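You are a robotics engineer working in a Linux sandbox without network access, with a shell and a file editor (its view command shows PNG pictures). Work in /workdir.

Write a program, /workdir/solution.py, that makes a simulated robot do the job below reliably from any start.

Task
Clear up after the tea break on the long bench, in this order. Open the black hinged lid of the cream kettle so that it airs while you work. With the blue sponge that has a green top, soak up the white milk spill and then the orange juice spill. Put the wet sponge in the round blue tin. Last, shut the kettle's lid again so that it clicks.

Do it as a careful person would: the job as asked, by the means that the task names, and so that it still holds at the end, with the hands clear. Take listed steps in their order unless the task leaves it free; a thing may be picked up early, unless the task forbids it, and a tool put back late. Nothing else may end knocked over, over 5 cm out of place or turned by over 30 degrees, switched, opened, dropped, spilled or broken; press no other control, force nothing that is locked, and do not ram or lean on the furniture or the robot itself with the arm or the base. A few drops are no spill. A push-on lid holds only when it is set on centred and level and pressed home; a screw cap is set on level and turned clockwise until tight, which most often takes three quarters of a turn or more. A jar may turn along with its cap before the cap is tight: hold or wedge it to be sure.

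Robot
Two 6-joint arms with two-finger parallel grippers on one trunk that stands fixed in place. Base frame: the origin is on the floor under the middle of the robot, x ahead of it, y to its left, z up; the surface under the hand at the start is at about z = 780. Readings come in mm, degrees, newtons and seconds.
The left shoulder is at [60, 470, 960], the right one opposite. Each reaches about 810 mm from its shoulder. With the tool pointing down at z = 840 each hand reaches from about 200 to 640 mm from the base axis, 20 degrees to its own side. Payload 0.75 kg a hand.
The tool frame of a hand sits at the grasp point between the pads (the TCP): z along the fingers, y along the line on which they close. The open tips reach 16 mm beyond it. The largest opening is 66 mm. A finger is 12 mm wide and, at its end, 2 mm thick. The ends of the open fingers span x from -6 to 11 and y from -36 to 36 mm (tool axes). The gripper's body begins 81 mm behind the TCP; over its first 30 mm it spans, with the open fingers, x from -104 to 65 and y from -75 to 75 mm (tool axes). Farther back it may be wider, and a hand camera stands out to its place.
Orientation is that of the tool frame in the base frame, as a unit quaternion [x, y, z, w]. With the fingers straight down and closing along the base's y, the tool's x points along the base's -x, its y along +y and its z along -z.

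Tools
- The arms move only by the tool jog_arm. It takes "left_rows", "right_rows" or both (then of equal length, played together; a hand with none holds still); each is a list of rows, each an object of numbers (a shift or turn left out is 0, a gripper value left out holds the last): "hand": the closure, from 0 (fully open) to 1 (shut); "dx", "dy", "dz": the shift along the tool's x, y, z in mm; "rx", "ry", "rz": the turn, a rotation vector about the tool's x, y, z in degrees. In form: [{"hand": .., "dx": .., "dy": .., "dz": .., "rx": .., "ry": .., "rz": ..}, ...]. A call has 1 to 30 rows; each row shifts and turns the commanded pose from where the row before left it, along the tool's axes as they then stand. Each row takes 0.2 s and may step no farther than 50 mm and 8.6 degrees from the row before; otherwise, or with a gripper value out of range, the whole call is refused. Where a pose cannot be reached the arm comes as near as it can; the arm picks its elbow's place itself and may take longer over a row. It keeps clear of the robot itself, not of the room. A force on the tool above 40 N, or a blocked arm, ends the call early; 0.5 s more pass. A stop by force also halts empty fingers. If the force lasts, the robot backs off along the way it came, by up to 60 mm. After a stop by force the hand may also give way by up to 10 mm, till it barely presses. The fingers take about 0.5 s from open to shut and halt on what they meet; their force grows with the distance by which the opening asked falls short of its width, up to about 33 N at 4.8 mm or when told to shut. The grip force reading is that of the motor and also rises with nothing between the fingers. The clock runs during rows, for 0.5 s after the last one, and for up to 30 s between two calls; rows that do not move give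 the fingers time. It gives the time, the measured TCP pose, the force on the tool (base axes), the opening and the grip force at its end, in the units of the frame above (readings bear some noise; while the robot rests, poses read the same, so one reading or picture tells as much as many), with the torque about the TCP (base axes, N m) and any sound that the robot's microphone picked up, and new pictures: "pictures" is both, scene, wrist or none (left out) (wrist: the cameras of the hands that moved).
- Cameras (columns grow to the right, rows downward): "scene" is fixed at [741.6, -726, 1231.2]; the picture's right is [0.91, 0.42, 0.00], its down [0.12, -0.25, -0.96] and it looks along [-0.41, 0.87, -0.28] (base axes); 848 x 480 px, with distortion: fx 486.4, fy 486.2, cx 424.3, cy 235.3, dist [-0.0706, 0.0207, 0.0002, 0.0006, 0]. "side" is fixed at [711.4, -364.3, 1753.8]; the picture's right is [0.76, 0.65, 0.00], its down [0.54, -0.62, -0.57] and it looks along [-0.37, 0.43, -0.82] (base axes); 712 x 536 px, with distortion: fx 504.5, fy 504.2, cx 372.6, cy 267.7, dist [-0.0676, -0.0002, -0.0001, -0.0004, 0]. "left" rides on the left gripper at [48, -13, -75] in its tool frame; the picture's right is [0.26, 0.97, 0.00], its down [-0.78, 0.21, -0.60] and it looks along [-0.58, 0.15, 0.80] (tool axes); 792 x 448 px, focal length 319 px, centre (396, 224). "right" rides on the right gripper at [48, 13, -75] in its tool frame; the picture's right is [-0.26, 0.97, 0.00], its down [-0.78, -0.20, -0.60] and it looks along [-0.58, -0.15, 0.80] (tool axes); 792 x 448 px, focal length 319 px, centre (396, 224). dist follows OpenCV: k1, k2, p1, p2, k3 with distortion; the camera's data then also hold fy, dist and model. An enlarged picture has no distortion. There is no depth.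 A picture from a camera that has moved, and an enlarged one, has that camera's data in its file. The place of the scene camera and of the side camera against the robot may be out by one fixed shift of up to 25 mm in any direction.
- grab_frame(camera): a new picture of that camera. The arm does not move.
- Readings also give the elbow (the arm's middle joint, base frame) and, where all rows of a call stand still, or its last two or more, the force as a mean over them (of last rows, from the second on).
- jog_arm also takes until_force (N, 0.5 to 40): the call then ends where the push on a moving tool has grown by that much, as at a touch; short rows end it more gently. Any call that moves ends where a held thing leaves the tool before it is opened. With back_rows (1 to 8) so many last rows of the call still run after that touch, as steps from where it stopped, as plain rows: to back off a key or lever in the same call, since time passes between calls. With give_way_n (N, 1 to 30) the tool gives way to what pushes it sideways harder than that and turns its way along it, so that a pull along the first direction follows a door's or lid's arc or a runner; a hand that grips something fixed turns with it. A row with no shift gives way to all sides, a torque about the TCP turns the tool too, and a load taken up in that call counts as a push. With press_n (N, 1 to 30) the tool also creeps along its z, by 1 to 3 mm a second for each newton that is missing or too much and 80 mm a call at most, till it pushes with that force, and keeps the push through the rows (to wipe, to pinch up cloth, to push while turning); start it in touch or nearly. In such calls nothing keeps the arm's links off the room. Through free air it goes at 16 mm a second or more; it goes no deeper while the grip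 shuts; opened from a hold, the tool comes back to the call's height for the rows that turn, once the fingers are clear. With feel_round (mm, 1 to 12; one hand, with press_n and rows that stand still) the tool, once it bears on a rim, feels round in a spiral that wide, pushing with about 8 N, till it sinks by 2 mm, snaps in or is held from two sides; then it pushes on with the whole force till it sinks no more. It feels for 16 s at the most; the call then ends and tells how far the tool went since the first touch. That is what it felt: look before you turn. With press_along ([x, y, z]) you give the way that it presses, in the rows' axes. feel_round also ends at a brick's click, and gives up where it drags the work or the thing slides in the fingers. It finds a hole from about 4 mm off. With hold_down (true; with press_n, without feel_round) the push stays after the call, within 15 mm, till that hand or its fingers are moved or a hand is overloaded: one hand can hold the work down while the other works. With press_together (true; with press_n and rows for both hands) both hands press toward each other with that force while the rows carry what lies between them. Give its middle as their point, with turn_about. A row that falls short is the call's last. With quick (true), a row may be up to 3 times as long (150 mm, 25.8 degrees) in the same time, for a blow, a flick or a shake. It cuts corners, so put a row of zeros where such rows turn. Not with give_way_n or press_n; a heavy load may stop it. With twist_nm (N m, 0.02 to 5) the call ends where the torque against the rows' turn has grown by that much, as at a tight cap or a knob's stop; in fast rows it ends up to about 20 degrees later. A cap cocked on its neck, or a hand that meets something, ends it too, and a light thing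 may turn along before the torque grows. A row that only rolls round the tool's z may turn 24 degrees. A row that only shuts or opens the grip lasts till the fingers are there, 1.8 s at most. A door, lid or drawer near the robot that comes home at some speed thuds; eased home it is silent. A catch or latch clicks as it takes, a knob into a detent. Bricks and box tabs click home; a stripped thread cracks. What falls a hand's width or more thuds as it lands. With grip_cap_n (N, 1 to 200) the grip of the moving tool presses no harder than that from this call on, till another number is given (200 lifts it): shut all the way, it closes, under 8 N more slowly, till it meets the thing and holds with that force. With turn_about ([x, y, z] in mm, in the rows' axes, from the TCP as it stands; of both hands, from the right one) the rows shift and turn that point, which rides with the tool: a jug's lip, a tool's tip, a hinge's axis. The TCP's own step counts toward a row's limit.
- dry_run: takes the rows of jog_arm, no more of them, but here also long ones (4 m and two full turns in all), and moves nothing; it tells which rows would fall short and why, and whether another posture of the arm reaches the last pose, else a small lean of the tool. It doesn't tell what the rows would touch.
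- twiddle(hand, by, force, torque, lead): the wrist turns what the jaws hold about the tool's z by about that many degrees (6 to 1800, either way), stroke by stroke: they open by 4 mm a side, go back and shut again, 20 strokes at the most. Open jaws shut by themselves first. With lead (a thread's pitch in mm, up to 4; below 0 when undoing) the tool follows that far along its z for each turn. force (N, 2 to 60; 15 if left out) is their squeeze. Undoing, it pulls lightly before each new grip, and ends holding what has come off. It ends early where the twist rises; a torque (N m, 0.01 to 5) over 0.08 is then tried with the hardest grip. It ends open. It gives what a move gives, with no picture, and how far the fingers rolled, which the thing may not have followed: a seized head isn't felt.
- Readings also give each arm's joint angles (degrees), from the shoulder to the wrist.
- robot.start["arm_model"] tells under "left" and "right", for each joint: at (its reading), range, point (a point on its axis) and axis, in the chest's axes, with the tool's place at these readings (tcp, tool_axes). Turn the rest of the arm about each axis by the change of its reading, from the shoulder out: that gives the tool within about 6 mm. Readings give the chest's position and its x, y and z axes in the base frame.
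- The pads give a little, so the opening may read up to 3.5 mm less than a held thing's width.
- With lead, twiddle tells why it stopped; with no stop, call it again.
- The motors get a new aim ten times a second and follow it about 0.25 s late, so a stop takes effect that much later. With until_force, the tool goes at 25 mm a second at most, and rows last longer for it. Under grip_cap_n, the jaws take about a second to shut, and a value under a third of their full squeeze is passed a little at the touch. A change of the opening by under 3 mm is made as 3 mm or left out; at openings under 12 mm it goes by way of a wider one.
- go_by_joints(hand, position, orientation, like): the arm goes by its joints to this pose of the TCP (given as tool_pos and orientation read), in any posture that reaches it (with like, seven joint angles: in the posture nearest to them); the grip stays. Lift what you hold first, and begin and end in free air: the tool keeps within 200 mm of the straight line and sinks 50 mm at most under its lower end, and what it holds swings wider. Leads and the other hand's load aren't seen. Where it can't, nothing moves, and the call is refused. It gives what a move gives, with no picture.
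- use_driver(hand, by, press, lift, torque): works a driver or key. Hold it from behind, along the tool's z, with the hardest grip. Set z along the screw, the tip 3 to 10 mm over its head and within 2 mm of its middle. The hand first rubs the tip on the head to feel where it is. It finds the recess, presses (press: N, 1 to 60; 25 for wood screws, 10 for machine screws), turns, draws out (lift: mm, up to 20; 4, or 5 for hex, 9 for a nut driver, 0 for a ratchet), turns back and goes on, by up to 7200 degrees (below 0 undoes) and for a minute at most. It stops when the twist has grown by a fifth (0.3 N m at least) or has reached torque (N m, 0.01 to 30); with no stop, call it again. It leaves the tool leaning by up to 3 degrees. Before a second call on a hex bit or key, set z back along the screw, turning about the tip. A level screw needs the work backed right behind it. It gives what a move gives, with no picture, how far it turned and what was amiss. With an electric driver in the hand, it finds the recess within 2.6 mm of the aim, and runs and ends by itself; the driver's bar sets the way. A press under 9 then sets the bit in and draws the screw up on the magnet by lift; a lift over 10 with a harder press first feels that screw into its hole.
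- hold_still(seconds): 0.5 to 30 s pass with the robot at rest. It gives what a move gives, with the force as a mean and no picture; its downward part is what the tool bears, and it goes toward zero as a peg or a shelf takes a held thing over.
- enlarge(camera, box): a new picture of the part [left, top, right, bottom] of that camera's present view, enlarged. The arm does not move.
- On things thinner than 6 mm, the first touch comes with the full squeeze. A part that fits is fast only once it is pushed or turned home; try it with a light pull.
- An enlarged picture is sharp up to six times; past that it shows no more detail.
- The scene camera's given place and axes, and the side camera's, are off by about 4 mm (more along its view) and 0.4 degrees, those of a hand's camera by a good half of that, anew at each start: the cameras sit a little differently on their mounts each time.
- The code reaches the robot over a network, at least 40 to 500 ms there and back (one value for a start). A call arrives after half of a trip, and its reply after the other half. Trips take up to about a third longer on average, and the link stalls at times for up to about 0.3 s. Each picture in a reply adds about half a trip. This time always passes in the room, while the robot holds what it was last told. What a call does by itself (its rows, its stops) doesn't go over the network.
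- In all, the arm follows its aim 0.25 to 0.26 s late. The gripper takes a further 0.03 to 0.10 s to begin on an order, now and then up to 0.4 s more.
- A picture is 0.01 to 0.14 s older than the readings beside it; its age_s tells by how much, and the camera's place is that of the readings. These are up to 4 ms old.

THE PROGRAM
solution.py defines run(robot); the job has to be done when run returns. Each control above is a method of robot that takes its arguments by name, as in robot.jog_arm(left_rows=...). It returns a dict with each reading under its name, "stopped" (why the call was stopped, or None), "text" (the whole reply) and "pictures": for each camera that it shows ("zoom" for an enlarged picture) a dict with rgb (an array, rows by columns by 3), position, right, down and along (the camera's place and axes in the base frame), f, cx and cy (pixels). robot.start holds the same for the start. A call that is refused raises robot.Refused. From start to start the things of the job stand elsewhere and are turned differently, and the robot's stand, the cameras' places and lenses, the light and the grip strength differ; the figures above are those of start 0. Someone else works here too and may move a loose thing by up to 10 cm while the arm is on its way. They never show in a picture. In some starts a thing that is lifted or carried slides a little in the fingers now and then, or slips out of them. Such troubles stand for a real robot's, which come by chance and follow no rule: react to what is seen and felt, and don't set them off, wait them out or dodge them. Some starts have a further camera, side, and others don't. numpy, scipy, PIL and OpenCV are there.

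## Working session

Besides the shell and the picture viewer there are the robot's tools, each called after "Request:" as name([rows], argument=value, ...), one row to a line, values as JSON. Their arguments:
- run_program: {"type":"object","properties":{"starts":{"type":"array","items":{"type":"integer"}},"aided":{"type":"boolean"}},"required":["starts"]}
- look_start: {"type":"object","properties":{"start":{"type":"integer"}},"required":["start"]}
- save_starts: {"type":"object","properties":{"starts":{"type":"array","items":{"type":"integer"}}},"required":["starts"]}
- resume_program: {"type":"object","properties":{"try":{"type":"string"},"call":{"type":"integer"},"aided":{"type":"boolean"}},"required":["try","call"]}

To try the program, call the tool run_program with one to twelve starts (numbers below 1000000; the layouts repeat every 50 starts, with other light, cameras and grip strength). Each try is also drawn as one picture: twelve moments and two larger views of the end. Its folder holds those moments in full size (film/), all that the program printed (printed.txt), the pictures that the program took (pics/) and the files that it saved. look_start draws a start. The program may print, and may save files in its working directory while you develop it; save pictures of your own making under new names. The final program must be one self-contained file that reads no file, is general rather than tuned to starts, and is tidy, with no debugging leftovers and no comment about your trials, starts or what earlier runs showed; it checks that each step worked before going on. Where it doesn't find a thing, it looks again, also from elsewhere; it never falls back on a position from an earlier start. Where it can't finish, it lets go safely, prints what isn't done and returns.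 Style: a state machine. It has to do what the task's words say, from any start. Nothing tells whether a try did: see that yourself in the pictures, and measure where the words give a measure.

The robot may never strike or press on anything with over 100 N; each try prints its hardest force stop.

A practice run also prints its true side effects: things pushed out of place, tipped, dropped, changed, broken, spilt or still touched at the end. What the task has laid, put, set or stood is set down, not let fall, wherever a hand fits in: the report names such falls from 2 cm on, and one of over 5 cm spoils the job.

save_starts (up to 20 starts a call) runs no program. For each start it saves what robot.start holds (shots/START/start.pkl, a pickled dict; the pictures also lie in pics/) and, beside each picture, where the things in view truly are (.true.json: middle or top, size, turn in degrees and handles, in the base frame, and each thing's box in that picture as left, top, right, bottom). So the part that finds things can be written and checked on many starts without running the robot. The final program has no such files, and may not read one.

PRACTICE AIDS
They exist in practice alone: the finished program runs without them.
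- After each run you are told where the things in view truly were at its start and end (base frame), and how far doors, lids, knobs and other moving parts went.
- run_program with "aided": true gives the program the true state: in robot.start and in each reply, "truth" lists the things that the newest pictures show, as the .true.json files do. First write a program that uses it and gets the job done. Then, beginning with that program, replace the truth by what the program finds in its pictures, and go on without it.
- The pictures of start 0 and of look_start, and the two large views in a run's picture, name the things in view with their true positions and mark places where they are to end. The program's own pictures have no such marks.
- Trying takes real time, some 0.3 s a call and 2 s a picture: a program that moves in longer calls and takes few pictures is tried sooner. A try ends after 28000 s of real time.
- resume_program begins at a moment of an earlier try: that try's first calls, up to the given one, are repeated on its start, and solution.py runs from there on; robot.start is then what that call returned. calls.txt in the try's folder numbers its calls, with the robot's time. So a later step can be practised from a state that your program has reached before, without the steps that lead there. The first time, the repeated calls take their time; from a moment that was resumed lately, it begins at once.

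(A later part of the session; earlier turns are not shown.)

```bash
cd /workdir; sed -n 1,330p src/m_job.py
```

```text
# ---------------------------------------------------------------- the job

LID_OPEN, LID_AJAR = 82.0, 3.0
PARKED = np.array([0.0, -20.0, 85.0, 0.0, 115.0, 0.0])
SEARCH_SPOTS = np.array([(x, y, BENCH) for y in (50, 200, -100, 350, -250, -400, 480) for x in (430, 310, 600)], float)
CHORES = {"open": "open the kettle's lid", "milk": "soak up the milk", "juice": "soak up the juice",
          "tin": "put the sponge in the tin", "shut": "shut the kettle's lid"}


def spots_near(place, count):
    return [place, *sorted(SEARCH_SPOTS, key=lambda spot: np.linalg.norm(spot - place))[:count]]


class Job:
    """A state machine: each state is a method that checks its own result and returns the next state."""

    def __init__(self, robot):
        self.robot = robot
        self.arms = {side: Arm(robot, side) for side in SIDES}
        self.room, self.calibration = Room(self.arms), Calibration(self.arms)
        self.first_views = []
        for side in ("right", "left"):
            self.arms[side].camera.calibrate(robot.start["pictures"][side]["rgb"])
            self.first_views.append(View(self.arms[side], robot.start["pictures"][side]["rgb"]))
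        self.todo = list(CHORES)
        self.visits = Counter()
        self.bench_views, self.spills, self.glimpses, self.surveyed = [], {}, [], False
        self.corner = self.sponge = self.grasp = self.lid_arm = self.engaged = None

    def run(self):
        allowed = {self.choose_step: 120, self.recover: 30, self.find_kettle: 14, self.pry_catch: 6, self.raise_lid: 7,
                   self.survey: 3, self.find_sponge: 16, self.pick_sponge: 20, self.hand_over: 8, self.wipe: 14,
                   self.put_away: 9, self.lower_lid: 5, self.press_lid: 5}
        state = self.choose_step
        while self.todo and self.visits[state] < allowed[state] and max(arm.bumps for arm in self.arms.values()) < 5:
            self.visits[state] += 1
            state = self.attempt(state) or self.recover
        self.finish()

    def attempt(self, action, *arguments):
        try:
            return action(*arguments)
        except (Trouble, self.robot.Refused) as trouble:
            print(f"{action.__name__}: {trouble}")
            self.note("TROUBLE", action.__name__, trouble, self.truth("sponge"))
            return None

    def choose_step(self):
        chore = self.todo[0]
        if chore in ("open", "shut"):
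            return self.find_kettle
        if not self.surveyed:
            return self.survey
        self.room.keep_dry = [self.spills[later].mean(0) for later in self.todo[1:] if later in self.spills]
        if not self.holding():
            return self.pick_sponge if self.sponge else self.find_sponge
        if not self.grasp.holds(self.arms[self.grasp.side].gap):
            return self.hand_over
        ease = self.chore_ease(self.grasp, chore)
        if ease < USABLE - 4 and self.ranked_grasps(self.grasp.shape)[0][0] > ease + 12:
            return self.hand_over
        return self.put_away if chore == "tin" else self.wipe

    def done(self, chore):
        self.todo.remove(chore)
        return self.choose_step

    def finish(self):
        self.attempt(self.recover)
        if self.grasp is not None:
            self.attempt(self.hand_over)
        for arm in self.arms.values():
            self.attempt(self.park, arm)
        print("Not done: " + "; ".join(CHORES[chore] for chore in self.todo) if self.todo else "All done.")

    def recover(self):
        """Come away from whatever a hand was working on."""
        self.holding()
        arm, self.engaged = self.engaged, None
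        if arm is not None:
            if arm.gap > 5 and not arm.load:
                arm.grip(arm.gap + 20)
            arm.back_off(30)
            way = arm.intended + np.outer(np.arange(3, 15), SHOULDER_UP)
            arm.follow([way[(self.room.clearance(arm.side, way, arm.gap, arm.load) > USABLE).argmax()]], 15)
        return self.choose_step

    # ------------------------------------------------------------ getting about

    def travel(self, arm, goal):
        """Take the arm to these joints, first parking the other one if it is in the way."""
        if np.abs(goal - arm.joints).max() < 0.5:
            return
        if joint_room(goal) < -4:
            raise Trouble(f"the {arm.side} arm does not reach that far")
        self.make_way(arm, goal)
        path = self.room.route(arm.side, arm.intended, goal, arm.gap, arm.load)
        if path is None:
            raise Trouble(f"the {arm.side} arm has no clear way")
        arm.follow(path, 30.0 if arm.load else 42.0)

    def travel_to(self, arm, position, axes):
        self.travel(arm, joints_for(arm.side, position, axes))

    def make_way(self, arm, joints):
        other = self.room.other(arm.side)
        centres, radii = arm_balls(arm.side, joints, OPENING, arm.load)
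        if not other.load and (ball_gaps(centres, *other.balls()) - radii).min() < MARGIN:
            self.park(other)

    def park(self, arm):
        self.travel(arm, PARKED)

    def look_at(self, arm, points, **wishes):
        other = self.room.other(arm.side)
        if not other.load and np.linalg.norm(other.position - points.mean(0)) < 300:
            self.park(other)
        self.travel(arm, self.room.vantage(arm, points, **wishes))
        if arm.gap < OPENING - 1:
            arm.grip(OPENING)
        return arm.look()

    def unscreened(self, view, ignore=()):
        return view.behind(*self.room.screens(view.arm.side, ignore))

    def sighted(self, name, fit):
        """Calibrate the arms on a fit; the cabinet's corner moves with the view that showed it."""
        self.calibration.add(name, fit)
        if self.corner is not None:
            view, pixel = self.corner
            view.refresh()
            self.room.cabinet = view.on_level(pixel, BENCH)

    def nearer_arm(self, point):
        return self.arms["left" if point[1] > 120 else "right"]

    # ------------------------------------------------------------ the kettle

    def kettle_pose(self, position, axes):
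        spin = turn(z=self.room.kettle[3])
        return self.room.kettle[:3] + spin @ position, spin @ axes

    def best_facing(self, facings, pose, enough=5):
        """The first of these facings for which the arm has room enough in this pose, else the one with the most."""
        return max(facings, key=lambda f: min(enough, joint_room(joints_for(self.lid_arm.side, *self.kettle_pose(*pose(f))))))

    def kettle_in(self, view, angles, anywhere=True):
        """The kettle in this view, sought where it was and then everywhere."""
        view, fit = self.unscreened(view, ("kettle", "tin")), None
        if self.room.kettle is not None:
            states = [scattered([*self.room.kettle[:4], 0, 0, angle], 14) for angle in angles]
            fit = best_fit(view, Kettle, scattered(best_fit(view, Kettle, np.vstack(states)).state, 12, 0.5), 2.0)
        if anywhere and (fit is None or fit.match < 0.58):
            fit = Kettle.search(view, angles)
        if fit.match < 0.58 or fit.count < 110:
            return None
        self.sighted("kettle", fit)
        self.room.kettle = fit.state.copy()
        return fit

    def see_kettle(self, arm, angles):
        fit = self.kettle_in(arm.look(), angles)
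        if fit is None:
            raise Trouble("the kettle is not where it was")
        return fit

    def line_up(self, arm, pose, angle, tolerance):
        """Look and correct until the tool stands at this pose in the kettle's frame."""
        fit = self.see_kettle(arm, [angle])
        for _ in range(4):
            arm.settle(*fit.reading(*pose), 1.5)
            fit = self.see_kettle(arm, [angle])
            if np.linalg.norm(fit.reading(*pose)[0] - arm.position) < tolerance:
                break
        return fit

    def kettle_sightings(self):
        while self.first_views:
            yield self.kettle_in(self.first_views.pop(0), [0])
        spots = sorted(SEARCH_SPOTS[SEARCH_SPOTS[:, 0] == 430], key=lambda spot: spot[1])
        for spot in spots if self.room.kettle is None else spots_near(self.room.kettle[:3], 6):
            view = self.look_at(self.lid_arm or self.nearer_arm(spot), spot + rings([(95, 0), (75, 230)], 8), ignore=("kettle",))
            yield self.kettle_in(view, [0, LID_OPEN])

    def find_kettle(self):
        """Locate the kettle and go on from the state that its lid is in."""
        fit = next(filter(None, self.kettle_sightings()), None)
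        self.first_views.clear()
        if fit is None:
            raise Trouble("the kettle is nowhere in sight")
        self.lid_arm = self.nearer_arm(fit.origin)
        if self.todo[0] == "shut":
            return self.lower_lid if fit.angle > 45 else self.press_lid
        return self.pry_catch if fit.angle < 45 else self.done("open")

    def pry_catch(self):
        """The catch is stronger than the kettle is heavy, so it is levered open from the spout, not pulled."""
        arm = self.lid_arm
        facing = self.best_facing((-90, 90), Kettle.spout_pose, 90)
        self.travel_to(arm, *self.kettle_pose(*Kettle.spout_pose(facing, 70)))
        arm.grip(0, grip_cap_n=200)
        self.engaged = arm
        fit = self.line_up(arm, Kettle.spout_pose(facing, 32), 0, 3.5)
        arm.through([fit.reading(*Kettle.spout_pose(facing, -2))], 8, touching=True)
        self.calibration.moved("kettle")
        seated = best_fit(arm.look(), Kettle, scattered(fit.state, 16, 0.6))
        self.note("tip", seated.fingertip())
        if seated.fingertip()[2] > Kettle.RIM - 5:
            raise Trouble("the fingertips did not get into the spout")
        arm.grip(16)
        for lever in range(3, 28, 3):
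            arm.through([fit.reading(*Kettle.spout_pose(facing, -2, lever))], 8, touching=True)
            if arm.gap > 1.5 + 3 * min(self.visits[self.pry_catch], 4):
                break
        self.note("levered", lever, arm.gap)
        arm.grip(0, 2)
        arm.through([fit.reading(*Kettle.spout_pose(facing, 22, lever))], 12, touching=True)
        drawn = best_fit(arm.look(), Kettle, np.vstack([scattered([*fit.state[:6], angle], 8) for angle in (2, 10)]), 4.0)
        self.note("drawn", drawn.fingertip(), drawn.angle, drawn.match)
        hooked = drawn.fingertip()[0] < Kettle.LID_FRONT + 6
        if hooked:
            self.unhook(drawn)
        else:
            arm.back_off(33)
        self.engaged = None
        return self.find_kettle if hooked else self.raise_lid

    def unhook(self, fit):
        """A fingertip that has caught in the lid's edge takes the lid up with it, and comes free once that stands upright."""
        tip = Kettle.posed(fit.fingertip(), True, -fit.angle)[0]
        axes = turn(z=-fit.heading) @ turn(*fit.error) @ fit.view.axes
        way = [Kettle.posed(tip, True, angle)[0] for angle in np.linspace(fit.angle, LID_OPEN + 3, 18)]
        self.lid_arm.through([fit.reading(point - axes @ FINGERTIP, axes) for point in (*way, way[-1] + 45 * UP)], 9, touching=True)
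        self.room.kettle[6] = LID_OPEN

    def take_knob(self, angle):
        arm = self.lid_arm
        self.travel_to(arm, *self.kettle_pose(*Kettle.knob_pose(angle, 70)))
        arm.grip(OPENING)
        self.engaged = arm
        fit = self.line_up(arm, Kettle.knob_pose(angle, 30), angle, 5.0)
        arm.settle(*fit.reading(*Kettle.knob_pose(angle)), 1.5, 10)
        self.calibration.moved("kettle")
        arm.grip(0, 2, grip_cap_n=15)
        self.note("knob", arm.gap)
        if not 15 < arm.gap < 28:
            raise Trouble("the fingers missed the knob")
        return fit

    def swing(self, fit, start, end):
        angles = np.linspace(start, end, int(abs(end - start) / 5) + 2)
        self.lid_arm.through([fit.reading(*Kettle.knob_pose(angle)) for angle in angles], 12, touching=True)

    def leave_knob(self, angle):
        self.lid_arm.grip(45)
        self.lid_arm.back_off(45)
        self.engaged = None
        self.room.kettle[6] = angle

    def raise_lid(self):
        trial = 16.0
        fit = self.take_knob(LID_AJAR)
        self.swing(fit, LID_AJAR, trial)
        view = self.lid_arm.look()
        free, caught = (best_fit(view, Kettle, scattered([*fit.origin + lift * UP, *fit.state[3:6], angle], 14)).match
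                        for lift, angle in ((0, trial), (15, 0)))
        self.note("trial", free, caught)
        if caught > free:
            self.swing(fit, trial, 0)
            self.leave_knob(0)
            print("raise_lid: the catch still holds")
            return self.pry_catch
        self.swing(fit, trial, LID_OPEN + 2 * min(self.visits[self.raise_lid], 4))
        self.note("swung")
        self.leave_knob(LID_OPEN)
        if self.see_kettle(self.lid_arm, [LID_AJAR, LID_OPEN]).angle < 65:
            print("raise_lid: the lid did not stay open")
            return self.raise_lid
        return self.done("open")

    def lower_lid(self):
        fit = self.take_knob(LID_OPEN)
        self.lid_arm.sounds.clear()
        self.swing(fit, LID_OPEN, LID_AJAR)
        self.note("lowered")
        self.leave_knob(LID_AJAR)
        return self.press_lid

    def press_lid(self):
        def over_knob(height, facing):
            axes = tool_axes(facing)
            return Kettle.KNOB + (5 + height) * UP - axes @ FINGERTIP, axes

        arm = self.lid_arm
        facing = self.best_facing((180, 135, 225, 90, 270), lambda facing: over_knob(25, facing))
        self.travel_to(arm, *self.kettle_pose(*over_knob(45, facing)))
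        self.engaged = arm
        fit = self.line_up(arm, over_knob(25, facing), LID_AJAR, 4.0)
        arm.grip(0, grip_cap_n=200)
        for depth in range(0, 28, 3):
            if arm.heard("click"):
                break
            arm.through([fit.reading(*over_knob(-depth, facing))], 8, touching=True)
        self.note("pressed", depth)
        arm.through([fit.reading(*over_knob(60, facing))], 15)
        self.engaged = None
        self.calibration.moved("kettle")
        if not arm.heard("click"):
            raise Trouble("the lid did not click")
        return self.done("shut")

    # ------------------------------------------------------------ the things on the bench

    def tin_in(self, view):
        fit = Tin.search(self.unscreened(view, ("tin",)))
        self.note("tinfit", fit.state[:6], fit.match, fit.count)
        if fit.match < 0.6 or fit.count < 70:
            return None
        self.sighted("tin", fit)
        self.room.tin = self.calibration.place("tin")
        return fit

    def sponge_in(self, view, shapes=(UPRIGHT,)):
        view = self.unscreened(view)
        for group in shapes[:1], shapes[1:]:
            fits = [fit for shape in group for fit in shape.search(view) if fit.match > 0.52 and fit.count > 50]
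            if fits:
                self.sponge = max(fits, key=lambda fit: fit.match)
```

```bash
cd /workdir; sed -n 330,602p src/m_job.py
```

```text
                self.sponge = max(fits, key=lambda fit: fit.match)
                if self.sponge.shape is UPRIGHT:
                    self.sighted("sponge", self.sponge)
                self.room.sponge = self.sponge.origin
                return self.sponge
        return None

    def take_stock(self, view):
        """Note all that this view shows."""
        self.kettle_in(view, [LID_OPEN], anywhere=False)
        self.tin_in(view)
        self.sponge_in(view)
        self.bench_views.append(self.unscreened(view))
        for seen, name in product(self.bench_views, ("milk", "juice")):
            seen.refresh()
            for points, whole in spills_in(seen, name):
                if whole:
                    self.spills[name] = points
                    break
                if seen is self.bench_views[-1]:
                    self.glimpses.append((name, points.mean(0)))

    def see_cabinet(self, points, extras):
        """Look at these points from the bench's front, and note the cabinet's corner if that shows it."""
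        view = self.look_at(self.arms["left"], points, extras=extras, farthest=260)
        self.take_stock(view)
        corner = cabinet_corner(self.unscreened(view))
        self.note("corner", None if corner is None else (corner - self.room.kettle[:3]).round())
        if corner is not None and (self.corner is None or np.linalg.norm(corner - self.room.cabinet) < 90):
            self.corner, self.room.cabinet = (view, view.pixels(corner)), corner

    def unseen(self, spot, radius):
        return not any(view.shows(view.pixels(spot + ring(radius, 0, 12))).all() for view in self.bench_views)

    def survey(self):
        def missing():
            found = {**self.spills, "tin": self.room.tin, "sponge": self.sponge}
            return [name for name in ("milk", "juice", "tin", "sponge") if found.get(name) is None]

        for y in (270, 130, 410, 0):
            if self.corner is None:
                self.see_cabinet([470, y, BENCH] + ring(140, 0, 10), self.room.kettle[:3] + rings([(75, 0), (60, 200)], 4))
        spots = [spot + RANDOM.uniform(-25, 25, 3) * [1, 1, 0] for spot in SEARCH_SPOTS
                 if np.linalg.norm(spot - self.room.kettle[:3]) > 150]
        while missing() and spots:
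            self.glimpses = [glimpse for glimpse in self.glimpses if glimpse[0] in missing()]
            spot = self.glimpses.pop(0)[1] if self.glimpses else spots.pop(0)
            if self.unseen(spot, 85):
                extras = np.array([other for other in spots if self.unseen(other, 60)] + [spot])
                self.take_stock(self.look_at(self.nearer_arm(spot), spot + ring(90, 0, 10), extras=extras))
            if len(self.bench_views) > 18:
                break
        if missing():
            self.bench_views.clear()
            raise Trouble("not found: " + ", ".join(missing()))
        if self.corner is not None:
            self.see_cabinet(self.room.cabinet + ring(70, 0, 10), self.sponge.origin + ring(70, 0, 8))
        self.room.front = min(points[:, 0].mean() for points in self.spills.values()) - 60
        self.surveyed = True
        return self.choose_step

    def see_tin(self, arm):
        for spot in spots_near(self.room.tin, 5):
            fit = self.tin_in(self.look_at(arm, spot + rings([(Tin.RADIUS, 0), (Tin.RADIUS, Tin.HEIGHT)], 10), ignore=("tin",)))
            if fit is not None:
                return fit
        raise Trouble("the tin is nowhere in sight")

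    def find_sponge(self):
        for spot in spots_near(self.room.sponge, 9):
            view = self.look_at(self.nearer_arm(spot), spot + rings([(100, 0), (100, Tin.HEIGHT)], 10), ignore=("tin",))
            tin = self.tin_in(view) if self.todo[0] == "tin" else None
            if tin and Tin.holds_sponge(tin):
                self.room.sponge = None
                return self.done("tin")
            if self.sponge_in(view, ANY_WAY_UP):
                return self.choose_step
        raise Trouble("the sponge is nowhere in sight")

    # ------------------------------------------------------------ the work with the sponge

    def chore_ease(self, grasp, chore):
        return (grasp.tin_plan(self.room) if chore == "tin" else grasp.wipe_plan(self.room, self.spills[chore]))[0]

    def ranked_grasps(self, shape):
        """Grasps with their worth: the chores that each can do in a row, and how easily."""
        ranked = []
        for side, tilt in product(SIDES, Grasp.TILTS):
            grasp, worth, least = Grasp(side, shape, tilt), -np.inf, MARGIN
            for count, chore in enumerate(self.todo[:-1]):
                least = min(least, self.chore_ease(grasp, chore))
                if least < USABLE:
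                    worth = max(worth, least)
                    break
                worth = max(worth, 40 + 16 * count + least)
            ranked.append((worth - abs(tilt) / 12, grasp))
        return sorted(ranked, key=lambda entry: -entry[0])

    def holding(self):
        """Whether a hand has the sponge; if it has lost it, that is noted."""
        if self.grasp is not None:
            arm = self.arms[self.grasp.side]
            arm.grip(0, 2)
            if arm.gap < 10:
                self.forget_grasp(arm)
        return self.grasp is not None

    def forget_grasp(self, arm):
        self.room.sponge = np.r_[(arm.position + arm.axes @ self.grasp.middle)[:2], BENCH]
        self.grasp, arm.load = None, ()

    def release(self, arm, height=None):
        """Let go and come up, straight or by the joints that `height` gives. The open fingers can snag the sponge,
        so they feel for it after each short step."""
        position, axes = pose_of(arm.side, arm.intended)
        height = height or (lambda up: joints_for(arm.side, position + up * UP, axes))
        arm.grip(OPENING, 5)
        self.note("opened", self.truth("sponge"))
        for up in (17, 34, 51):
            arm.follow([height(up)], 8)
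            arm.grip(0, 2)
            self.note("felt", arm.gap, self.truth("sponge"))
            if arm.gap < 10:
                break
            arm.grip(OPENING, 5)
        arm.follow([height(60)], 14)

    def plan_pick(self):
        """The best grasp, with the heading to take the sponge at, the finger that goes down first, and the ease of that."""
        options = []
        for (worth, grasp), flip, finger in product(self.ranked_grasps(self.sponge.shape), (0, 180), (-1, 1)):
            heading = self.sponge.heading + flip
            ease = grasp.pick_ease(self.room, self.sponge.origin[None], np.array([heading]), finger)[0]
            pushed_inward = finger * np.sin(np.radians(heading))
            options.append((worth + ease - 20 * max(USABLE - ease, 0) + 3 * pushed_inward, grasp, heading, finger, ease))
        return max(options, key=lambda option: option[0])[1:]

    def pick_sponge(self):
        grasp, heading, finger, ease = self.plan_pick()
        self.note("pick", grasp.side, grasp.tilt, heading, finger, ease)
        place, self.sponge = self.sponge.origin, None
        if ease < 0:
            raise Trouble("neither hand gets at the sponge")
        arm, poses, spin = self.arms[grasp.side], grasp.approach(finger), turn(z=heading)
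        self.make_way(arm, joints_for(arm.side, *grasp.tool(place, heading)))
        self.travel_to(arm, place + spin @ poses[0][0], spin @ poses[0][1])
        arm.grip(OPENING)
        fit = self.sponge_in(arm.look(), ANY_WAY_UP)
        if fit is None:
            raise Trouble("the sponge is not where it was")
        fit.state[3] = heading + wrapped(fit.heading - heading, 180)
        self.note("sponge", fit.state[:6], fit.match, fit.count, self.truth("sponge"))
        if (fit.shape is not grasp.shape or np.linalg.norm(fit.origin - place) > 25 or abs(fit.heading - heading) > 15
                or grasp.pick_ease(self.room, fit.origin[None], fit.state[3:4], finger)[0] < min(ease, USABLE) - 5):
            return self.choose_step
        self.sponge, self.engaged = None, arm
        for _ in range(3):
            arm.settle(*fit.reading(*poses[1]), 1.5)
            fit = best_fit(arm.look(), grasp.shape, scattered(fit.state, 20))
            self.note("sponge", fit.state[:6], fit.match, fit.count, self.truth("sponge"))
            miss = np.linalg.norm(fit.reading(*poses[1])[0] - arm.position)
            if fit.match < 0.5 or miss > 25:
                raise Trouble("the sponge is not where it was")
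            if miss < 4:
                break
        self.calibration.moved("sponge")
        arm.through([fit.reading(*pose) for pose in poses[2:]], 7, touching=True)
        arm.grip(0, 2, grip_cap_n=6)
        self.note("gripped", arm.gap, (self.truth("sponge") - arm.position) @ arm.axes - grasp.middle if REC[0].T else "")
        low = arm.position, arm.axes
        arm.back_off(0, 30)
        arm.grip(0, 4)
        self.note("lifted", arm.gap)
        if not grasp.holds(arm.gap):
            arm.through([(low[0] + 10 * UP, low[1])], 10, touching=True)
            self.release(arm)
            self.engaged = None
            raise Trouble("the sponge does not sit right in the fingers")
        self.grasp, arm.load, self.room.sponge, self.engaged = grasp, grasp.load, None, None
        return self.choose_step

    def hand_over(self):
        """Set the sponge down on bare bench where it can be taken up in the best way for the next chore.
        One end goes down first: the rest then settles out of the open fingers, which would snag it if it lay flat."""
        grasp, arm = self.grasp, self.arms[self.grasp.side]
        spills = np.array([points.mean(0) for points in self.spills.values()])
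        x, y, headings = (a.ravel() for a in np.meshgrid(np.arange(-30, 121, 30), np.arange(-30, 301, 30), np.arange(0, 360, 20)))
        places = spills.min(0) + np.c_[x, y, 0 * x]
        leans = (20, -20)
        eases = np.array([np.minimum(*(grasp.hold_ease(self.room, places + up * UP, headings, lean) for up in (0, 50)))
                          for lean in leans])
        for chore in set(self.todo) & set(self.spills):
            eases[:, np.linalg.norm(places - self.spills[chore].mean(0), axis=1) < 135] = 0
        usable = eases.max(0) > USABLE
        if not usable.any():
            raise Trouble("there is no place to set the sponge down")
        places, headings, eases = places[usable], headings[usable], eases[:, usable]
        worths = [worth + np.where(ease < USABLE, -100, ease)
                  for worth, taker in self.ranked_grasps(grasp.shape)[:4] for flip in (0, 180)
                  for ease in [np.minimum(*(taker.pick_ease(self.room, places, headings + flip, f) for f in (-1, 1)))]]
        best = (eases.max(0) + np.max(worths, 0) - np.linalg.norm(places - arm.position, axis=1) / 100).argmax()
        position, axes = grasp.tool(places[best], headings[best], leans[eases[:, best].argmax()])
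        self.note("over", places[best], headings[best], leans[eases[:, best].argmax()])
        self.travel_to(arm, position + 25 * UP, axes)
        self.engaged = arm
        arm.through([(position, axes)], 8, touching=True)
        self.note("low", self.truth("sponge"))
        self.forget_grasp(arm)
        self.release(arm)
        self.note("drawn off", self.truth("sponge"))
        self.engaged = None
        return self.choose_step

    def wipe(self):
        name, grasp, arm = self.todo[0], self.grasp, self.arms[self.grasp.side]
        _, places, heading = grasp.wipe_plan(self.room, self.spills[name])
        positions, axes = grasp.tool(places, heading)
        self.note("wipe", name, self.spills[name].mean(0), heading, _)
        self.make_way(arm, joints_for(arm.side, positions, axes))
        self.travel_to(arm, positions[0] + 25 * UP, axes)
        self.engaged = arm
        self.visits[name] += 1
        squash = 10 if self.visits[name] == 1 else 15
        arm.through([(position - squash * UP, axes) for position in (*positions, *positions[-2::-1])], 8, touching=True)
        self.note("wiped", arm.gap, arm.position[2] - positions[0][2], self.truth("sponge"))
        arm.through([(positions[0] + 35 * UP, axes)])
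        self.engaged = None
        self.draw_aside(arm, self.spills[name].mean(0), heading)
        view = self.look_at(self.room.other(arm.side), self.spills[name].mean(0) + ring(75, 0, 12))
        left = liquid_left(self.unscreened(view), name, self.spills[name])
        self.note("residue", len(left), arm.gap, self.held())
        if len(left) > 5:
            self.spills[name] = np.vstack([self.spills[name], left])
            return self.choose_step
        return self.done(name)

    def draw_aside(self, arm, place, heading):
        """Take the sponge off this place, so that the other hand can look at it."""
        places = place + ring(150, 35, 18)
        joints = joints_for(arm.side, *self.grasp.tool(places, heading))
        merit = (self.room.ease(arm.side, joints, arm.gap, arm.load) - self.room.carrying_cost(places) / 20
                 - np.linalg.norm(places - SHOULDERS[arm.side], axis=1) / 10)
        self.travel(arm, joints[merit.argmax()])

    def put_away(self):
        arm, planned = self.arms[self.grasp.side], self.room.tin
        ease, joints, rise = self.grasp.tin_plan(self.room)
        self.note("tin", self.room.tin, self.truth("biscuit tin"), ease, joints)
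        if ease < 0:
            raise Trouble("neither hand gets into the tin")
        above = Tin.HEIGHT + 26
        self.travel(arm, joints + above * rise)
        self.see_tin(self.room.other(arm.side))
        position, axes = pose_of(arm.side, joints)
        joints = joints_for(arm.side, position + self.room.tin - planned, axes)
        if np.linalg.norm(self.room.tin - planned) > 15 or joint_room(joints) < -4:
            return self.choose_step
        arm.settle(*pose_of(arm.side, joints + above * rise), 3.0)
        self.engaged = arm
        arm.follow([joints + 20 * rise], 12)
        arm.follow([joints + 10 * rise], 8)
        arm.follow([joints], 8, touching=True)
        self.note("low", self.room.tin, "miss", arm.position - pose_of(arm.side, joints)[0], "aim", arm.position + arm.axes @ self.grasp.middle, self.truth("sponge"))
        self.forget_grasp(arm)
        self.release(arm, lambda up: joints + up * rise)
        arm.follow([joints + above * rise], 14)
        self.note("drawn off", self.truth("sponge"), self.truth("biscuit tin"))
        self.engaged = None
        return self.find_sponge


def run(robot):
    Job(robot).run()
```

```bash
cd /workdir; cat src/e_kettle.py src/f_sponge.py src/g_tin.py; cat dev/rec.py dev/d2.py; cat mk.sh build.sh; ls dev
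```

```text
# ---------------------------------------------------------------- the kettle

def spouted(radius, tip, z):
    """A ring that bulges out to the spout's tip."""
    bulge = np.exp(-(wrapped(np.arange(0, 360, 3.0)) / 18) ** 2)[:, None]
    return ring(1, 0, 120) * (radius + (tip - radius) * bulge) + UP * z


class Kettle:
    """Axis at the origin, spout toward +x, heights over the bench."""
    PERIOD, SHEEN = 360.0, 0.0
    HINGE = np.array([-58.5, 0.0, 199.0])
    KNOB = np.array([14.5, 0.0, 222.0])
    RIM, LID_FRONT = 196.0, 42.0
    BODY = rings([(76, 11), (78, 22), (68, 90), (62.5, 165)])
    BAND, LIP = spouted(58, 77, 192), spouted(58.7, 80, 195.5)
    LID = np.minimum(rings([(57.5, 197.5), (58.5, 199), (57, 201), (46.8, 204.8), (23.4, 208.7)]), [LID_FRONT, 999, 999])
    HEAD = rings([(8.3, 217), (11.3, 220.2), (11.3, 223.8), (8.3, 227)], 36, 13.5)
    CREAM = unit(np.array([1.0, 0.7, 0.0]))
    BODY_BALLS = np.array([(0, 0, 25, 80), (0, 0, 85, 72), (0, 0, 138, 66), (62, 0, 180, 22), (-80, 0, 172, 22),
                           (-112, 0, 165, 22), (-120, 0, 125, 22), (-116, 0, 85, 22), (-95, 0, 45, 24)]
                          + [(*point, 22) for point in ring(40, 180, 10)], float)
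    LID_BALLS = np.array([(*point, 13) for point in np.minimum(ring(47, 201, 14), [30, 999, 999])]
                         + [(0, 0, 202, 18), (*KNOB, 13)], float)

    @classmethod
    def posed(cls, points, moving, angle):
        return np.where(np.reshape(moving, (-1, 1)), (points - cls.HINGE) @ turn(y=-angle).T + cls.HINGE, points)

    @classmethod
    def edges(cls, fit):
        eye = fit.eye()
        lid_eye = cls.posed(eye, True, -fit.angle)[0]

        def clear_of_lid(points):
            points = cls.posed(points, True, -fit.angle)
            share = (cls.HINGE[2] - points[:, 2]) / (lid_eye[2] - points[:, 2])
            cross = points + share[:, None] * (lid_eye - points)
            return (share < 0) | (share > 1) | (np.hypot(*cross[:, :2].T) > 58) | (cross[:, 0] > cls.LID_FRONT + 1)

        parts = []
        points, normals = fit.outline(cls.BODY)
        cross = points + (eye - points) * ((cls.RIM - points[:, 2]) / (eye[2] - points[:, 2]))[:, None]
        beside_rim = np.hypot(*cross[:, :2].T) > 59 + 22 * np.exp(-(bearing(cross.T) / 18) ** 2)
        keep = (points[:, 2] < 160) & clear_of_lid(points) & beside_rim
        parts.append((points[keep], normals[keep], cls.CREAM, False))
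        outward = unit(np.cross(np.roll(cls.BAND, -1, 0) - np.roll(cls.BAND, 1, 0), UP))
        sight = unit(eye - cls.BAND)
        flare = np.clip(np.hypot(*cls.BAND[:, :2].T) - 57, 0, None) / 30
        facing = (sight * outward).sum(1) - flare * sight[:, 2]
        keep = (facing > 0.25) & (cls.BAND[:, 0] > -50)
        parts.append((cls.BAND[keep], fit.curve(cls.BAND, UP)[keep], cls.CREAM, False))
        keep = (facing < 0) & clear_of_lid(cls.LIP)
        parts.append((cls.LIP[keep], fit.curve(cls.LIP, outward)[keep], np.zeros(3), False))
        for cloud in (cls.LID, cls.HEAD):
            points, normals = fit.outline(cls.posed(cloud, True, fit.angle), 4.0)
            keep = clear_of_lid(points) if cloud is cls.HEAD else np.ones(len(points), bool)
            parts.append((cls.posed(points, True, -fit.angle)[keep], normals[keep], np.zeros(3), True))
        return joined(parts)

    @classmethod
    def balls(cls, origin, heading, angle):
        centres = np.vstack([cls.BODY_BALLS[:, :3], cls.posed(cls.LID_BALLS[:, :3], True, angle)])
        return placed(centres, origin, turn(z=heading)), np.r_[cls.BODY_BALLS[:, 3], cls.LID_BALLS[:, 3]]

    @classmethod
    def search(cls, view, angles):
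        """The best fit anywhere on the bench: a dark top on a bright body on a dark ground."""
        flank = np.vstack([arc(radius, z, 55, 5) for radius, z in ((76, 30), (69, 85), (64, 140), (60, 180))])
        patches = (flank, view.bright), (arc(93, 0, 90, 10), ~view.bright), (rings([(22, 203), (44, 203)], 9), ~view.bright)
        places = bench_grid(10.0)
        errors = [(x, y, 0) for x in (-4, 0, 4) for y in (-4, 0, 4)]
        scores = np.array([view.likeness(places, patches, error) for error in errors])
        states = []
        for i in peaks(places, scores.max(0), 60.0, 3):
            states += [[*places[i], heading, *errors[scores[:, i].argmax()][:2], angle]
                       for heading in range(0, 360, 30) for angle in angles]
        return best_fit(view, cls, scattered(best_fit(view, cls, states).state, 10), 3.0)

    @classmethod
    def knob_pose(cls, angle, back=0.0):
        """The grip on the knob, closing along the hinge; the hand leans over as the lid rises."""
        axes = tool_axes(180, -min(65.0, 10 + 0.7 * angle))
        return cls.posed(cls.KNOB, True, angle)[0] - (8 + back) * axes[:, 2], axes

    @classmethod
    def spout_pose(cls, facing, back=0.0, lever=0.0):
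        """Fingertips in the spout, under the lid's front edge; `lever` rocks them over the spout's lip."""
        axes = turn(y=22) @ tool_axes(facing, 8)
        position = np.array([43.5, 0.0, 186.0]) - axes @ FINGERTIP - back * axes[:, 2]
        lip = np.array([69.0, 0.0, cls.RIM])
        return lip + turn(y=lever) @ (position - lip) + [lever / 4.5, 0, 0], turn(y=lever) @ axes


# ---------------------------------------------------------------- the sponge

def blobs(mask, least):
    """The pixels (u, v) of each connected patch, largest first."""
    count, labels, stats, _ = cv2.connectedComponentsWithStats(mask.astype(np.uint8))
    order = 1 + np.argsort(-stats[1:, cv2.CC_STAT_AREA])
    return [np.argwhere(labels == i)[:, ::-1].astype(float) for i in order[:8] if stats[i, cv2.CC_STAT_AREA] >= least]


def slab(low, high):
    """A layer of the sponge, between these heights."""
    edge = np.vstack([arc(8, 0, 45, 6) @ turn(z=45 + 90 * i).T + [39.25 * x, 24.15 * y, 0]
                      for i, (x, y) in enumerate(((1, 1), (-1, 1), (-1, -1), (1, -1)))])
    return np.vstack([edge * [0.979, 0.969, 1] + high * UP, edge + (high - 1.5) * UP, edge + max(low, 1.5) * UP])


class Sponge:
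    """The sponge lying on one of its faces: long side along x, known by the outline of its upper layer."""
    PERIOD, SHEEN = 180.0, 0.27

    def __init__(self, body, layer, polarity, colours):
        self.body, self.layer, self.polarity, self.colours = body, layer, polarity, colours
        self.size = np.r_[np.ptp(body, axis=0)[:2], body[:, 2].max()]

    @staticmethod
    def posed(points, moving, angle):
        return points

    def edges(self, fit):
        parts = [(*fit.outline(self.layer, 3.0), self.polarity, False)]
        if self is UPRIGHT:
            points, normals = fit.outline(self.body, 4.0)
            low = points[:, 2] < self.size[2] - 12
            parts.append((points[low], normals[low], BLUE_EDGE, False))
        return joined(parts)

    def search(self, view):
        """Fits on the patches of this face's colours."""
        colour = np.any([getattr(view, name) for name in self.colours], 0) & ~view.hidden
        colour = cv2.morphologyEx(colour.astype(np.uint8), cv2.MORPH_CLOSE, np.ones((5, 5)))
        fits = []
        for patch in blobs(cv2.morphologyEx(colour, cv2.MORPH_OPEN, np.ones((3, 3))), 150)[:4]:
            points = view.on_level(patch, BENCH + self.size[2] - 4)
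            (x, y), sides, angle = cv2.minAreaRect(points[:, :2].astype(np.float32))
            if 22 < min(sides) and max(sides) < 190 and on_bench(np.array([x, y])):
                headings = (angle, angle + 90, angle + 45, angle - 45)
                fits.append(best_fit(view, self, np.vstack([scattered([x, y, BENCH, h, 0, 0, 0], 3, 0.7) for h in headings])))
        return fits


UPRIGHT = Sponge(slab(0, 32), slab(25, 32), GREEN_EDGE, ["green"])
UPSIDE_DOWN = Sponge(slab(0, 32), slab(7, 32), BLUE_EDGE, ["foam"])
ON_EDGE = Sponge(*[(slab(0, 32) - 16 * UP) @ turn(x=90).T + 32.15 * UP] * 2, SPONGE_EDGE, ["green", "foam"])
ANY_WAY_UP = UPRIGHT, UPSIDE_DOWN, ON_EDGE


# ---------------------------------------------------------------- the tin

class Tin:
    PERIOD, SHEEN = 1e-3, 0.0
    RADIUS, HEIGHT, FLOOR = 97.5, 85.0, 4.0

    @staticmethod
    def posed(points, moving, angle):
        return points

    @classmethod
    def edges(cls, fit):
        rim = ring(cls.RADIUS, cls.HEIGHT, 90)
        points, normals = fit.outline(rings([(cls.RADIUS, 1), (cls.RADIUS, cls.HEIGHT)], 120), 4.0)
        wall = points[:, 2] < cls.HEIGHT - 8
        return joined([(rim, fit.curve(rim, rim * [0.01, 0.01, 0]), np.zeros(3), False),
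                       (points[wall], normals[wall], BLUE_EDGE, False)])

    @classmethod
    def balls(cls, place):
        centres = np.vstack([rings([(70, 25), (70, 60)], 16), rings([(30, 60)], 5)])
        return place + centres, np.full(len(centres), 33.0)

    @classmethod
    def search(cls, view):
        """The best fit anywhere on the bench: a blue wall round an inside that is not blue."""
        wall = np.vstack([arc(cls.RADIUS, z, 55, 7) for z in (15, 45, 72)])
        around = np.vstack([arc(cls.RADIUS + 14, 0, 80, 9), ring(cls.RADIUS - 14, cls.HEIGHT, 14)])
        places = bench_grid(6.0)
        scores = view.likeness(places, [(wall, view.blue), (around, ~view.blue)])
        return best_fit(view, cls, np.vstack([scattered([*places[i], 0, 0, 0, 0], 5) for i in peaks(places, scores, 60, 2)]))

    @classmethod
    def holds_sponge(cls, fit):
        """Whether the sponge's colours show through the tin's mouth."""
        x, y = np.meshgrid(*[np.arange(-cls.RADIUS, cls.RADIUS, 2.0)] * 2)
        mouth = np.stack([x, y, np.full(x.shape, cls.HEIGHT)], -1)[np.hypot(x, y) < cls.RADIUS - 12]
        view, uv = fit.view, fit.pixels(mouth)
        red, _, blue = view.at(view.rgb + 8, uv).T
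        coloured = view.at(view.green, uv) | (blue / red > 1.45 * np.median(blue / red))
        return (coloured & view.shows(uv)).sum() > 120


# ---------------------------------------------------------------- spills and the cabinet

def spills_in(view, name):
    """Patches of this liquid's colour with bare bench round them: their points, and whether the view shows all of them."""
    red, _, blue = np.moveaxis(view.rgb, -1, 0)
    colour = view.orange if name == "juice" else view.bright & (red < 1.2 * blue) & (blue < 1.3 * red)
    for patch in blobs(cv2.morphologyEx((colour & ~view.hidden).astype(np.uint8), cv2.MORPH_OPEN, np.ones((3, 3))), 150):
        points = view.on_level(patch, BENCH)
        middle, sides, _ = cv2.minAreaRect(points[:, :2].astype(np.float32))
        if not (on_bench(np.array(middle)) and 20 < min(sides) and max(sides) < 170):
            continue
        hull = points[cv2.convexHull(points[:, :2].astype(np.float32), returnPoints=False)[:, 0]]
        outward = unit(hull - [*middle, BENCH])
        whole = view.shows(view.pixels(hull + 5 * outward)).all()
        bare = view.at((view.bright | view.orange | view.blue) & ~view.hidden, view.pixels(hull + 18 * outward)).mean() < 0.15
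        if bare and (not whole or max(35, max(sides) / 2.2) < min(sides)):
            yield points, whole


def liquid_left(view, name, spill):
    """Points in and round a wiped spill where the liquid still shows."""
    x, y = np.meshgrid(*[np.arange(-120, 121, 2.0)] * 2)
    cells = np.stack([x, y, 0 * x], -1).reshape(-1, 3) + spill.mean(0)
    hull = cv2.convexHull(spill[:, :2].astype(np.float32))
    outside = -np.array([cv2.pointPolygonTest(hull, cell, True) for cell in cells[:, :2].tolist()])
    uv = view.pixels(cells)
    shown, grey = view.shows(uv), view.at(view.grey, uv)
    if shown[outside < 8].mean() < 0.98:
        raise Trouble(f"the place of the {name} is not in view")
    wet = view.at(view.orange, uv) if name == "juice" else grey > 1.55 * np.median(grey[shown & (outside < 45)])
    return cells[shown & wet & (outside < 22)]


def cabinet_corner(view):
    """The near end of the black cabinet's front, where the bench meets it; None unless the view shows that end."""
    step, strip, run = 3.0, 7, 40
    x, y = np.meshgrid(np.arange(view.eye()[0] + 50, 700, step), np.arange(-50, 750, step), indexing="ij")
    uv = view.pixels(np.stack([x, y, np.full(x.shape, BENCH)], -1))
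    shown = view.shows(uv) & ~view.at(view.bright | view.green | view.blue | view.orange, uv)
    share, tone = (uniform_filter1d(a, strip, 0, origin=-(strip // 2)) for a in (1.0 * shown, shown * np.log(view.at(view.grey, uv) + 6)))
    tone = np.where(share > 0.5, tone / np.maximum(share, 0.5), np.nan)
    before, behind = tone[:-strip], tone[strip:]
    drop = np.nan_to_num(before - behind)
    front = uniform_filter1d(drop * (drop > 0.4), run, 1, mode="constant")
    i, j = np.unravel_index(front.argmax(), front.shape)
    if front[i, j] < 0.2:
        return None
    stretch = (drop[i] > 0.4) & (abs(np.arange(len(drop[i])) - j) <= run / 2)
    votes = np.nan_to_num(np.sign(np.median((before + behind)[i, stretch]) / 2 - behind[i]))
    j = np.flatnonzero(stretch)[-1] - np.cumsum(votes[np.flatnonzero(stretch)[-1]::-1]).argmax()
    if (votes[max(j - 10, 0):j] < 0).sum() < 7:
        return None
    i = drop[:, j:j + run].clip(0).sum(1).argmax()
    return np.array([x[i + strip, j] - step / 2, y[i, j] - step / 2, BENCH])


# ================================================================ development only
import pickle, time, traceback
np.set_printoptions(precision=1, suppress=True, linewidth=200)
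class Rec:
    def __init__(s, robot):
        s.r=robot; s.start=robot.start; s.Refused=robot.Refused; s.log=[('start',{},robot.start)]; s.T={}; s.clock=0; s.take(robot.start)
    def take(s,o):
        tr=o.get('truth')
        if isinstance(tr,dict): tr=tr.get('things',tr)
        s.T.update({t['name']:t for t in tr or []}); s.clock=o.get('clock',s.clock)
    def __getattr__(s,name):
        def f(**k):
            o=getattr(s.r,name)(**k); s.log.append((name,k,o)); s.take(o); return o
        return f
    def save(s): pickle.dump(s.log,open('log.pkl','wb'))
REC=[None]; FITS=[]
def short(*a): return ' '.join(f'{x:.2f}' if isinstance(x,float) else str(x) for x in a).replace('. ',' ').replace('.]',']').replace('  ',' ').replace('[ ','[')
def _note(self,*a):
    r=REC[0]; T=r.T; ex=''
    if 'kettle lid' in T and 'kettle' in T:
        if 'k0' not in r.__dict__: r.k0=np.array(T['kettle']['centre'])
        ex=short('| lid',T['kettle lid']['now'],np.array(T['kettle']['centre'])-r.k0,round(T['kettle']['yaw']+90))
    if ex==r.__dict__.get('ex'): ex=''
    else: r.ex=ex
    open('notes.txt','a').write(f'[{len(r.log)-1}] {r.clock:.0f}s '+short(*a)+' '+ex+'\n')
Job.note=_note
_ki=Job.kettle_in
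def _kettle_in(self,view,angles,**k):
    f=_ki(self,view,angles,**k); FITS.append((len(REC[0].log)-1,None if f is None else (f.state.copy(),f.match,f.count)))
    open('fits.txt','a').write(short(len(REC[0].log)-1,*(['none'] if f is None else [f.state,f.match,f.count,'tip',f.fingertip()]))+'\n')
    return f
Job.kettle_in=_kettle_in

Job.truth=lambda self,n: np.array(REC[0].T[n]['centre']) if n in REC[0].T else ''
_ts=Job.take_stock
def _take_stock(self,view):
    _ts(self,view); K=self.room.kettle[:2]; f=lambda p: None if p is None else (p[:2]-K).round().astype(int)
    self.note('stock',view.arm.side[0],{k:f(v.mean(0)) for k,v in self.spills.items()},'T',f(self.room.tin),'S',f(self.room.sponge),'C',f(self.room.cabinet))
Job.take_stock=_take_stock
_sh=short
def short(*a): return _sh(*a).replace('array(','').replace('])',']').replace("'",'').replace('  ',' ')
def _held(self):
    if 'sponge' not in REC[0].T: return ''
    a=self.arms[self.grasp.side]; return (self.truth('sponge')-a.position)@a.axes-self.grasp.middle
Job.held=_held
def run(robot):
    r=REC[0]=Rec(robot); r.job=Job(r)
    try: r.job.run()
    finally: r.save()
#!/bin/bash
cd /workdir; ./build.sh
if [ -n "$1" ]; then cat src/*.py dev/rec.py dev/$1.py > solution.py; else cat src/*.py > solution.py; fi
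python -m py_compile solution.py
#!/bin/bash
cd /workdir; cat src/*.py > lib.py
d1.py
d2.py
e1.py
e2.py
e3.py
rec.py
```

```bash
cd /workdir; cat dev/e3.py; echo; cat dev/e1.py; cat n.sh; ls runs | tail -30; cat t26.py; cat runs/032_start11/notes.txt | cut -c1-220 | tail -32
```

```text
WAYS={'A':((0,0,8,57),(14,8,8,26),(14,8,8,0),(14,-8,8,0),(0,-13,8,0),(0,-13,0,0)),'B':Grasp.WAY_IN,
      'C':((0,0,8,57),(18,8,7,26),(18,8,7,0),(18,-7,7,0),(0,-14,11,0),(0,-15,0,0))}
def _ranked(self,shape):
    return sorted([(RANDOM.uniform(0,40),Grasp(s,shape,t)) for s,t in product(SIDES,Grasp.TILTS)],key=lambda e:-e[0])
def run(robot):
    global RANDOM
    r=REC[0]=Rec(robot); j=r.job=Job(r); RANDOM=np.random.default_rng(int(robot.start['pictures']['left']['rgb'].sum())%1000)
    Job.ranked_grasps=_ranked
    out=[]
    _n=Job.note
    def note(self,*a):
        if a[0]=='pick': out.append([way,a[1][0],a[2],self.sponge.shape is UPRIGHT])
        if a[0]=='gripped': out[-1]+=[int(self.truth('sponge')[2]-796),a[1]]
        if a[0]=='lifted': out[-1]+=[a[1]]
        if a[0]=='TROUBLE' and out: out[-1]+=[str(a[2])[:40]]
        _n(self,*a)
    Job.note=note
    try:
        j.find_kettle(); j.todo.remove('open'); j.survey()
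        n=0
        for k in range(60):
            way='BC'[n%2]; Grasp.WAY_IN=WAYS[way]
            state=j.hand_over if j.holding() else j.pick_sponge if j.sponge else j.find_sponge
            if state==j.hand_over:
                n+=1
                if n>=8: break
            if j.attempt(state) is None: j.attempt(j.recover)
    finally:
        r.save(); pickle.dump(out,open('picks.pkl','wb'))

def run(robot):
    r=Rec(robot); a=Arm(r,'left')
    ims=[]
    def show(tag):
        o=r.jog_arm(left_rows=[{'dx':0}],pictures='both'); a.read(o); T=r.T['sponge']
        print(tag,a.position,a.gap,o['left_gripper_force'],T['centre'],(np.array(T['centre'])-a.position)@a.axes,[ (np.array(c)-a.position)@a.axes for c in T.get('corners',[])])
        ims.append(o['pictures']['left']['rgb'][100:400,130:660])
        for cam in ('scene','side'):
            try: p=r.grab_frame(camera=cam)['pictures'][cam]
            except r.Refused: ims.append(ims[-1]*0); continue
            q=np.array(T['centre'])-p['position']; u=p['cx']+p['f']*(q@p['right'])/(q@p['along']); v=p['cy']+p['f']*(q@p['down'])/(q@p['along'])
            s=110*p['f']/(q@p['along'])/70
            ims.append(r.enlarge(camera=cam,box=[int(u-70*s),int(v-50*s),int(u+70*s),int(v+30*s)])['pictures']['zoom']['rgb'])
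    show('down')
    a.grip(0,2,grip_cap_n=6); show('shut')
    a.back_off(0,30); show('up')
    cv2.imwrite('m.png',np.vstack([np.hstack([cv2.resize((255*(i[...,::-1]/255)**.6).astype(np.uint8),(530,300)) for i in ims[k:k+3]]) for k in range(0,9,3)]))
#!/bin/bash
# n.sh run pattern [width]
grep -v " cal " runs/$1/notes.txt | grep -E "$2" | sed 's/; the commanded.*one//; s/ (the readings are from after the stop)//' | cut -c1-${3:-140}
027_start14
028_start14
028_start22
028_start36
028_start37
029_start14
029_start22
029_start36
029_start37
030_start37
031_start18
031_start25
031_start3
031_start31
031_start34
031_start36
031_start37
031_start9
032_start1
032_start10
032_start11
032_start15
032_start16
032_start19
032_start20
032_start37
032_start4
032_start5
032_start6
032_start8
"dataset of true-vs-read hand poses"
from kd import *
import glob,sys
from multiprocessing import Pool
def one(run):
    V=views(run); A=arms_of(V); out=[]; log=pickle.load(open(f'{run}/log.pkl','rb'))
    for v in V[:70]:
        arm=A[v['side']]; view=arm.view(v); T=things(log[v['i']][2]); items=[]
        if 'kettle' in T and 'kettle lid' in T and abs(T['kettle']['centre'][2]-878)<2: items.append(('kettle',Kettle,ktruth(T)))
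        if 'sponge' in T and abs(T['sponge']['centre'][2]-796)<1 and v['gap']>60:
            c=np.array(T['sponge']['corners']); e=max((c[1]-c[0],c[3]-c[0]),key=np.linalg.norm); items.append(('sponge',UPRIGHT,[*T['sponge']['centre'][:2],780,bearing(e),0,0,0]))
        if 'biscuit tin' in T: items.append(('tin',Tin,[*T['biscuit tin']['centre'][:2],780,0,0,0,0]))
        for name,shape,truth in items:
            if not view.shows(view.pixels(np.array(truth[:3])+rings([(40,30),(40,200 if name=='kettle' else 32)],6))).any(): continue
            f=best_fit(view,shape,scattered(best_fit(view,shape,scattered(truth,16,1.3)).state,6,.5),2.0 if name=='kettle' else .01)
            if f.match>.66 and f.count>(110 if name=='kettle' else 70) and f.information is not None:
                prev=[x[2] for x in log[:v['i']] if v['side']+'_rows' in x[1]]
                qs=[joints_for(v['side'],np.array(o[v['side']+'_tool_pos']),Rot.from_quat(o[v['side']+'_orientation']).as_matrix()) for o in prev[-6:]]
                out.append(dict(run=run,i=v['i'],side=v['side'],name=name,motors=view.motors,state=f.state,truth=np.array(truth),info=f.information,match=f.match,count=f.count,period=shape.PERIOD,dist=np.linalg.norm(f.eye()),before=qs))
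    return out
if __name__=='__main__':
    runs=sorted(glob.glob('runs/029_*')+glob.glob('runs/03[12]_*')+glob.glob('runs/01[68]_*'))
    D=sum(Pool(4).map(one,runs,1),[]); pickle.dump(D,open('sight.pkl','wb')); print(len(D))
[366] 1234s cal tin r 0.12 [2.3 -0.8] 
[368] 1246s tinfit [574.6 -286.9 780.5 0.5 0.2 0 ] 0.89 140 
[368] 1246s cal tin r 0.07 [-0.1 1.9] 
[370] 1257s tinfit [574.7 -290.6 783 23  0.3 -0.2] 0.87 129 
[370] 1257s cal tin r 0.41 [0.1 -1.9] 
[372] 1268s tinfit [571.6 -286 780.2 -18  0.3 0.4] 0.85 80 
[372] 1268s cal tin r 0.01 [-2.9 2.9] 
[373] 1278s tinfit [570.7 -286.1 781  6.5 0.2 0.5] 0.85 79 
[373] 1278s cal tin r 0.03 [-3.8 2.8] 
[375] 1290s tinfit [574.5 -286.8 781.8 -2  0.5 0 ] 0.75 52 
[377] 1294s tinfit [572.7 -286.9 780.5 -15.3 0.2 0.1] 0.87 133 
[377] 1294s cal tin r 0.09 [-1.7 2 ] 
[377] 1294s TROUBLE find_sponge the sponge is nowhere in sight [431 -257 828] 
[378] 1303s tinfit [573.4 -288.5 780.2 -35.7 -0  0.1] 0.86 133 
[378] 1303s cal tin r 0.02 [-1 0.4] 
[379] 1308s tinfit [573.7 -287.5 780.3 -21.4 0.1 0 ] 0.86 133 
[379] 1308s cal tin r 0.03 [-0.7 1.4] 
[381] 1320s tinfit [576.8 -286.1 782.1 -24.4 0.6 -0.4] 0.84 96 
[381] 1320s cal tin r 0.02 [2.4 2.8] 
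[383] 1330s tinfit [579.1 -290.9 780.5 -47 -0.2 -0.3] 0.78 129 
[383] 1330s cal tin r 0.22 [4.7 -2 ] 
[385] 1339s tinfit [574.9 -285.1 782.1 -10.5 0.4 -0.1] 0.86 97 
[385] 1339s cal tin r 0.04 [0.5 3.8] 
[387] 1350s tinfit [577.1 -286.6 780.7 25.5 0.3 -0.1] 0.79 100 
[387] 1350s cal tin r 0.10 [2.7 2.3] 
[389] 1360s tinfit [573.7 -290.4 780.4 7.7 -0.3 0.2] 0.82 91 
[389] 1360s cal tin r 0.01 [-0.7 -1.5] 
[391] 1375s tinfit [571.6 -284.1 780.1 8.9 0.6 0.2] 0.49 64 
[393] 1381s tinfit [246.8 -666.3 780  4.6 -0.8 -0.5] 0.14 106 
[395] 1386s tinfit [571.6 -287.5 781.2 16.5 0.2 0.1] 0.88 121 
[395] 1386s cal tin r 0.15 [-2.9 1.3] 
[395] 1386s TROUBLE find_sponge the sponge is nowhere in sight [431 -257 828] 
```

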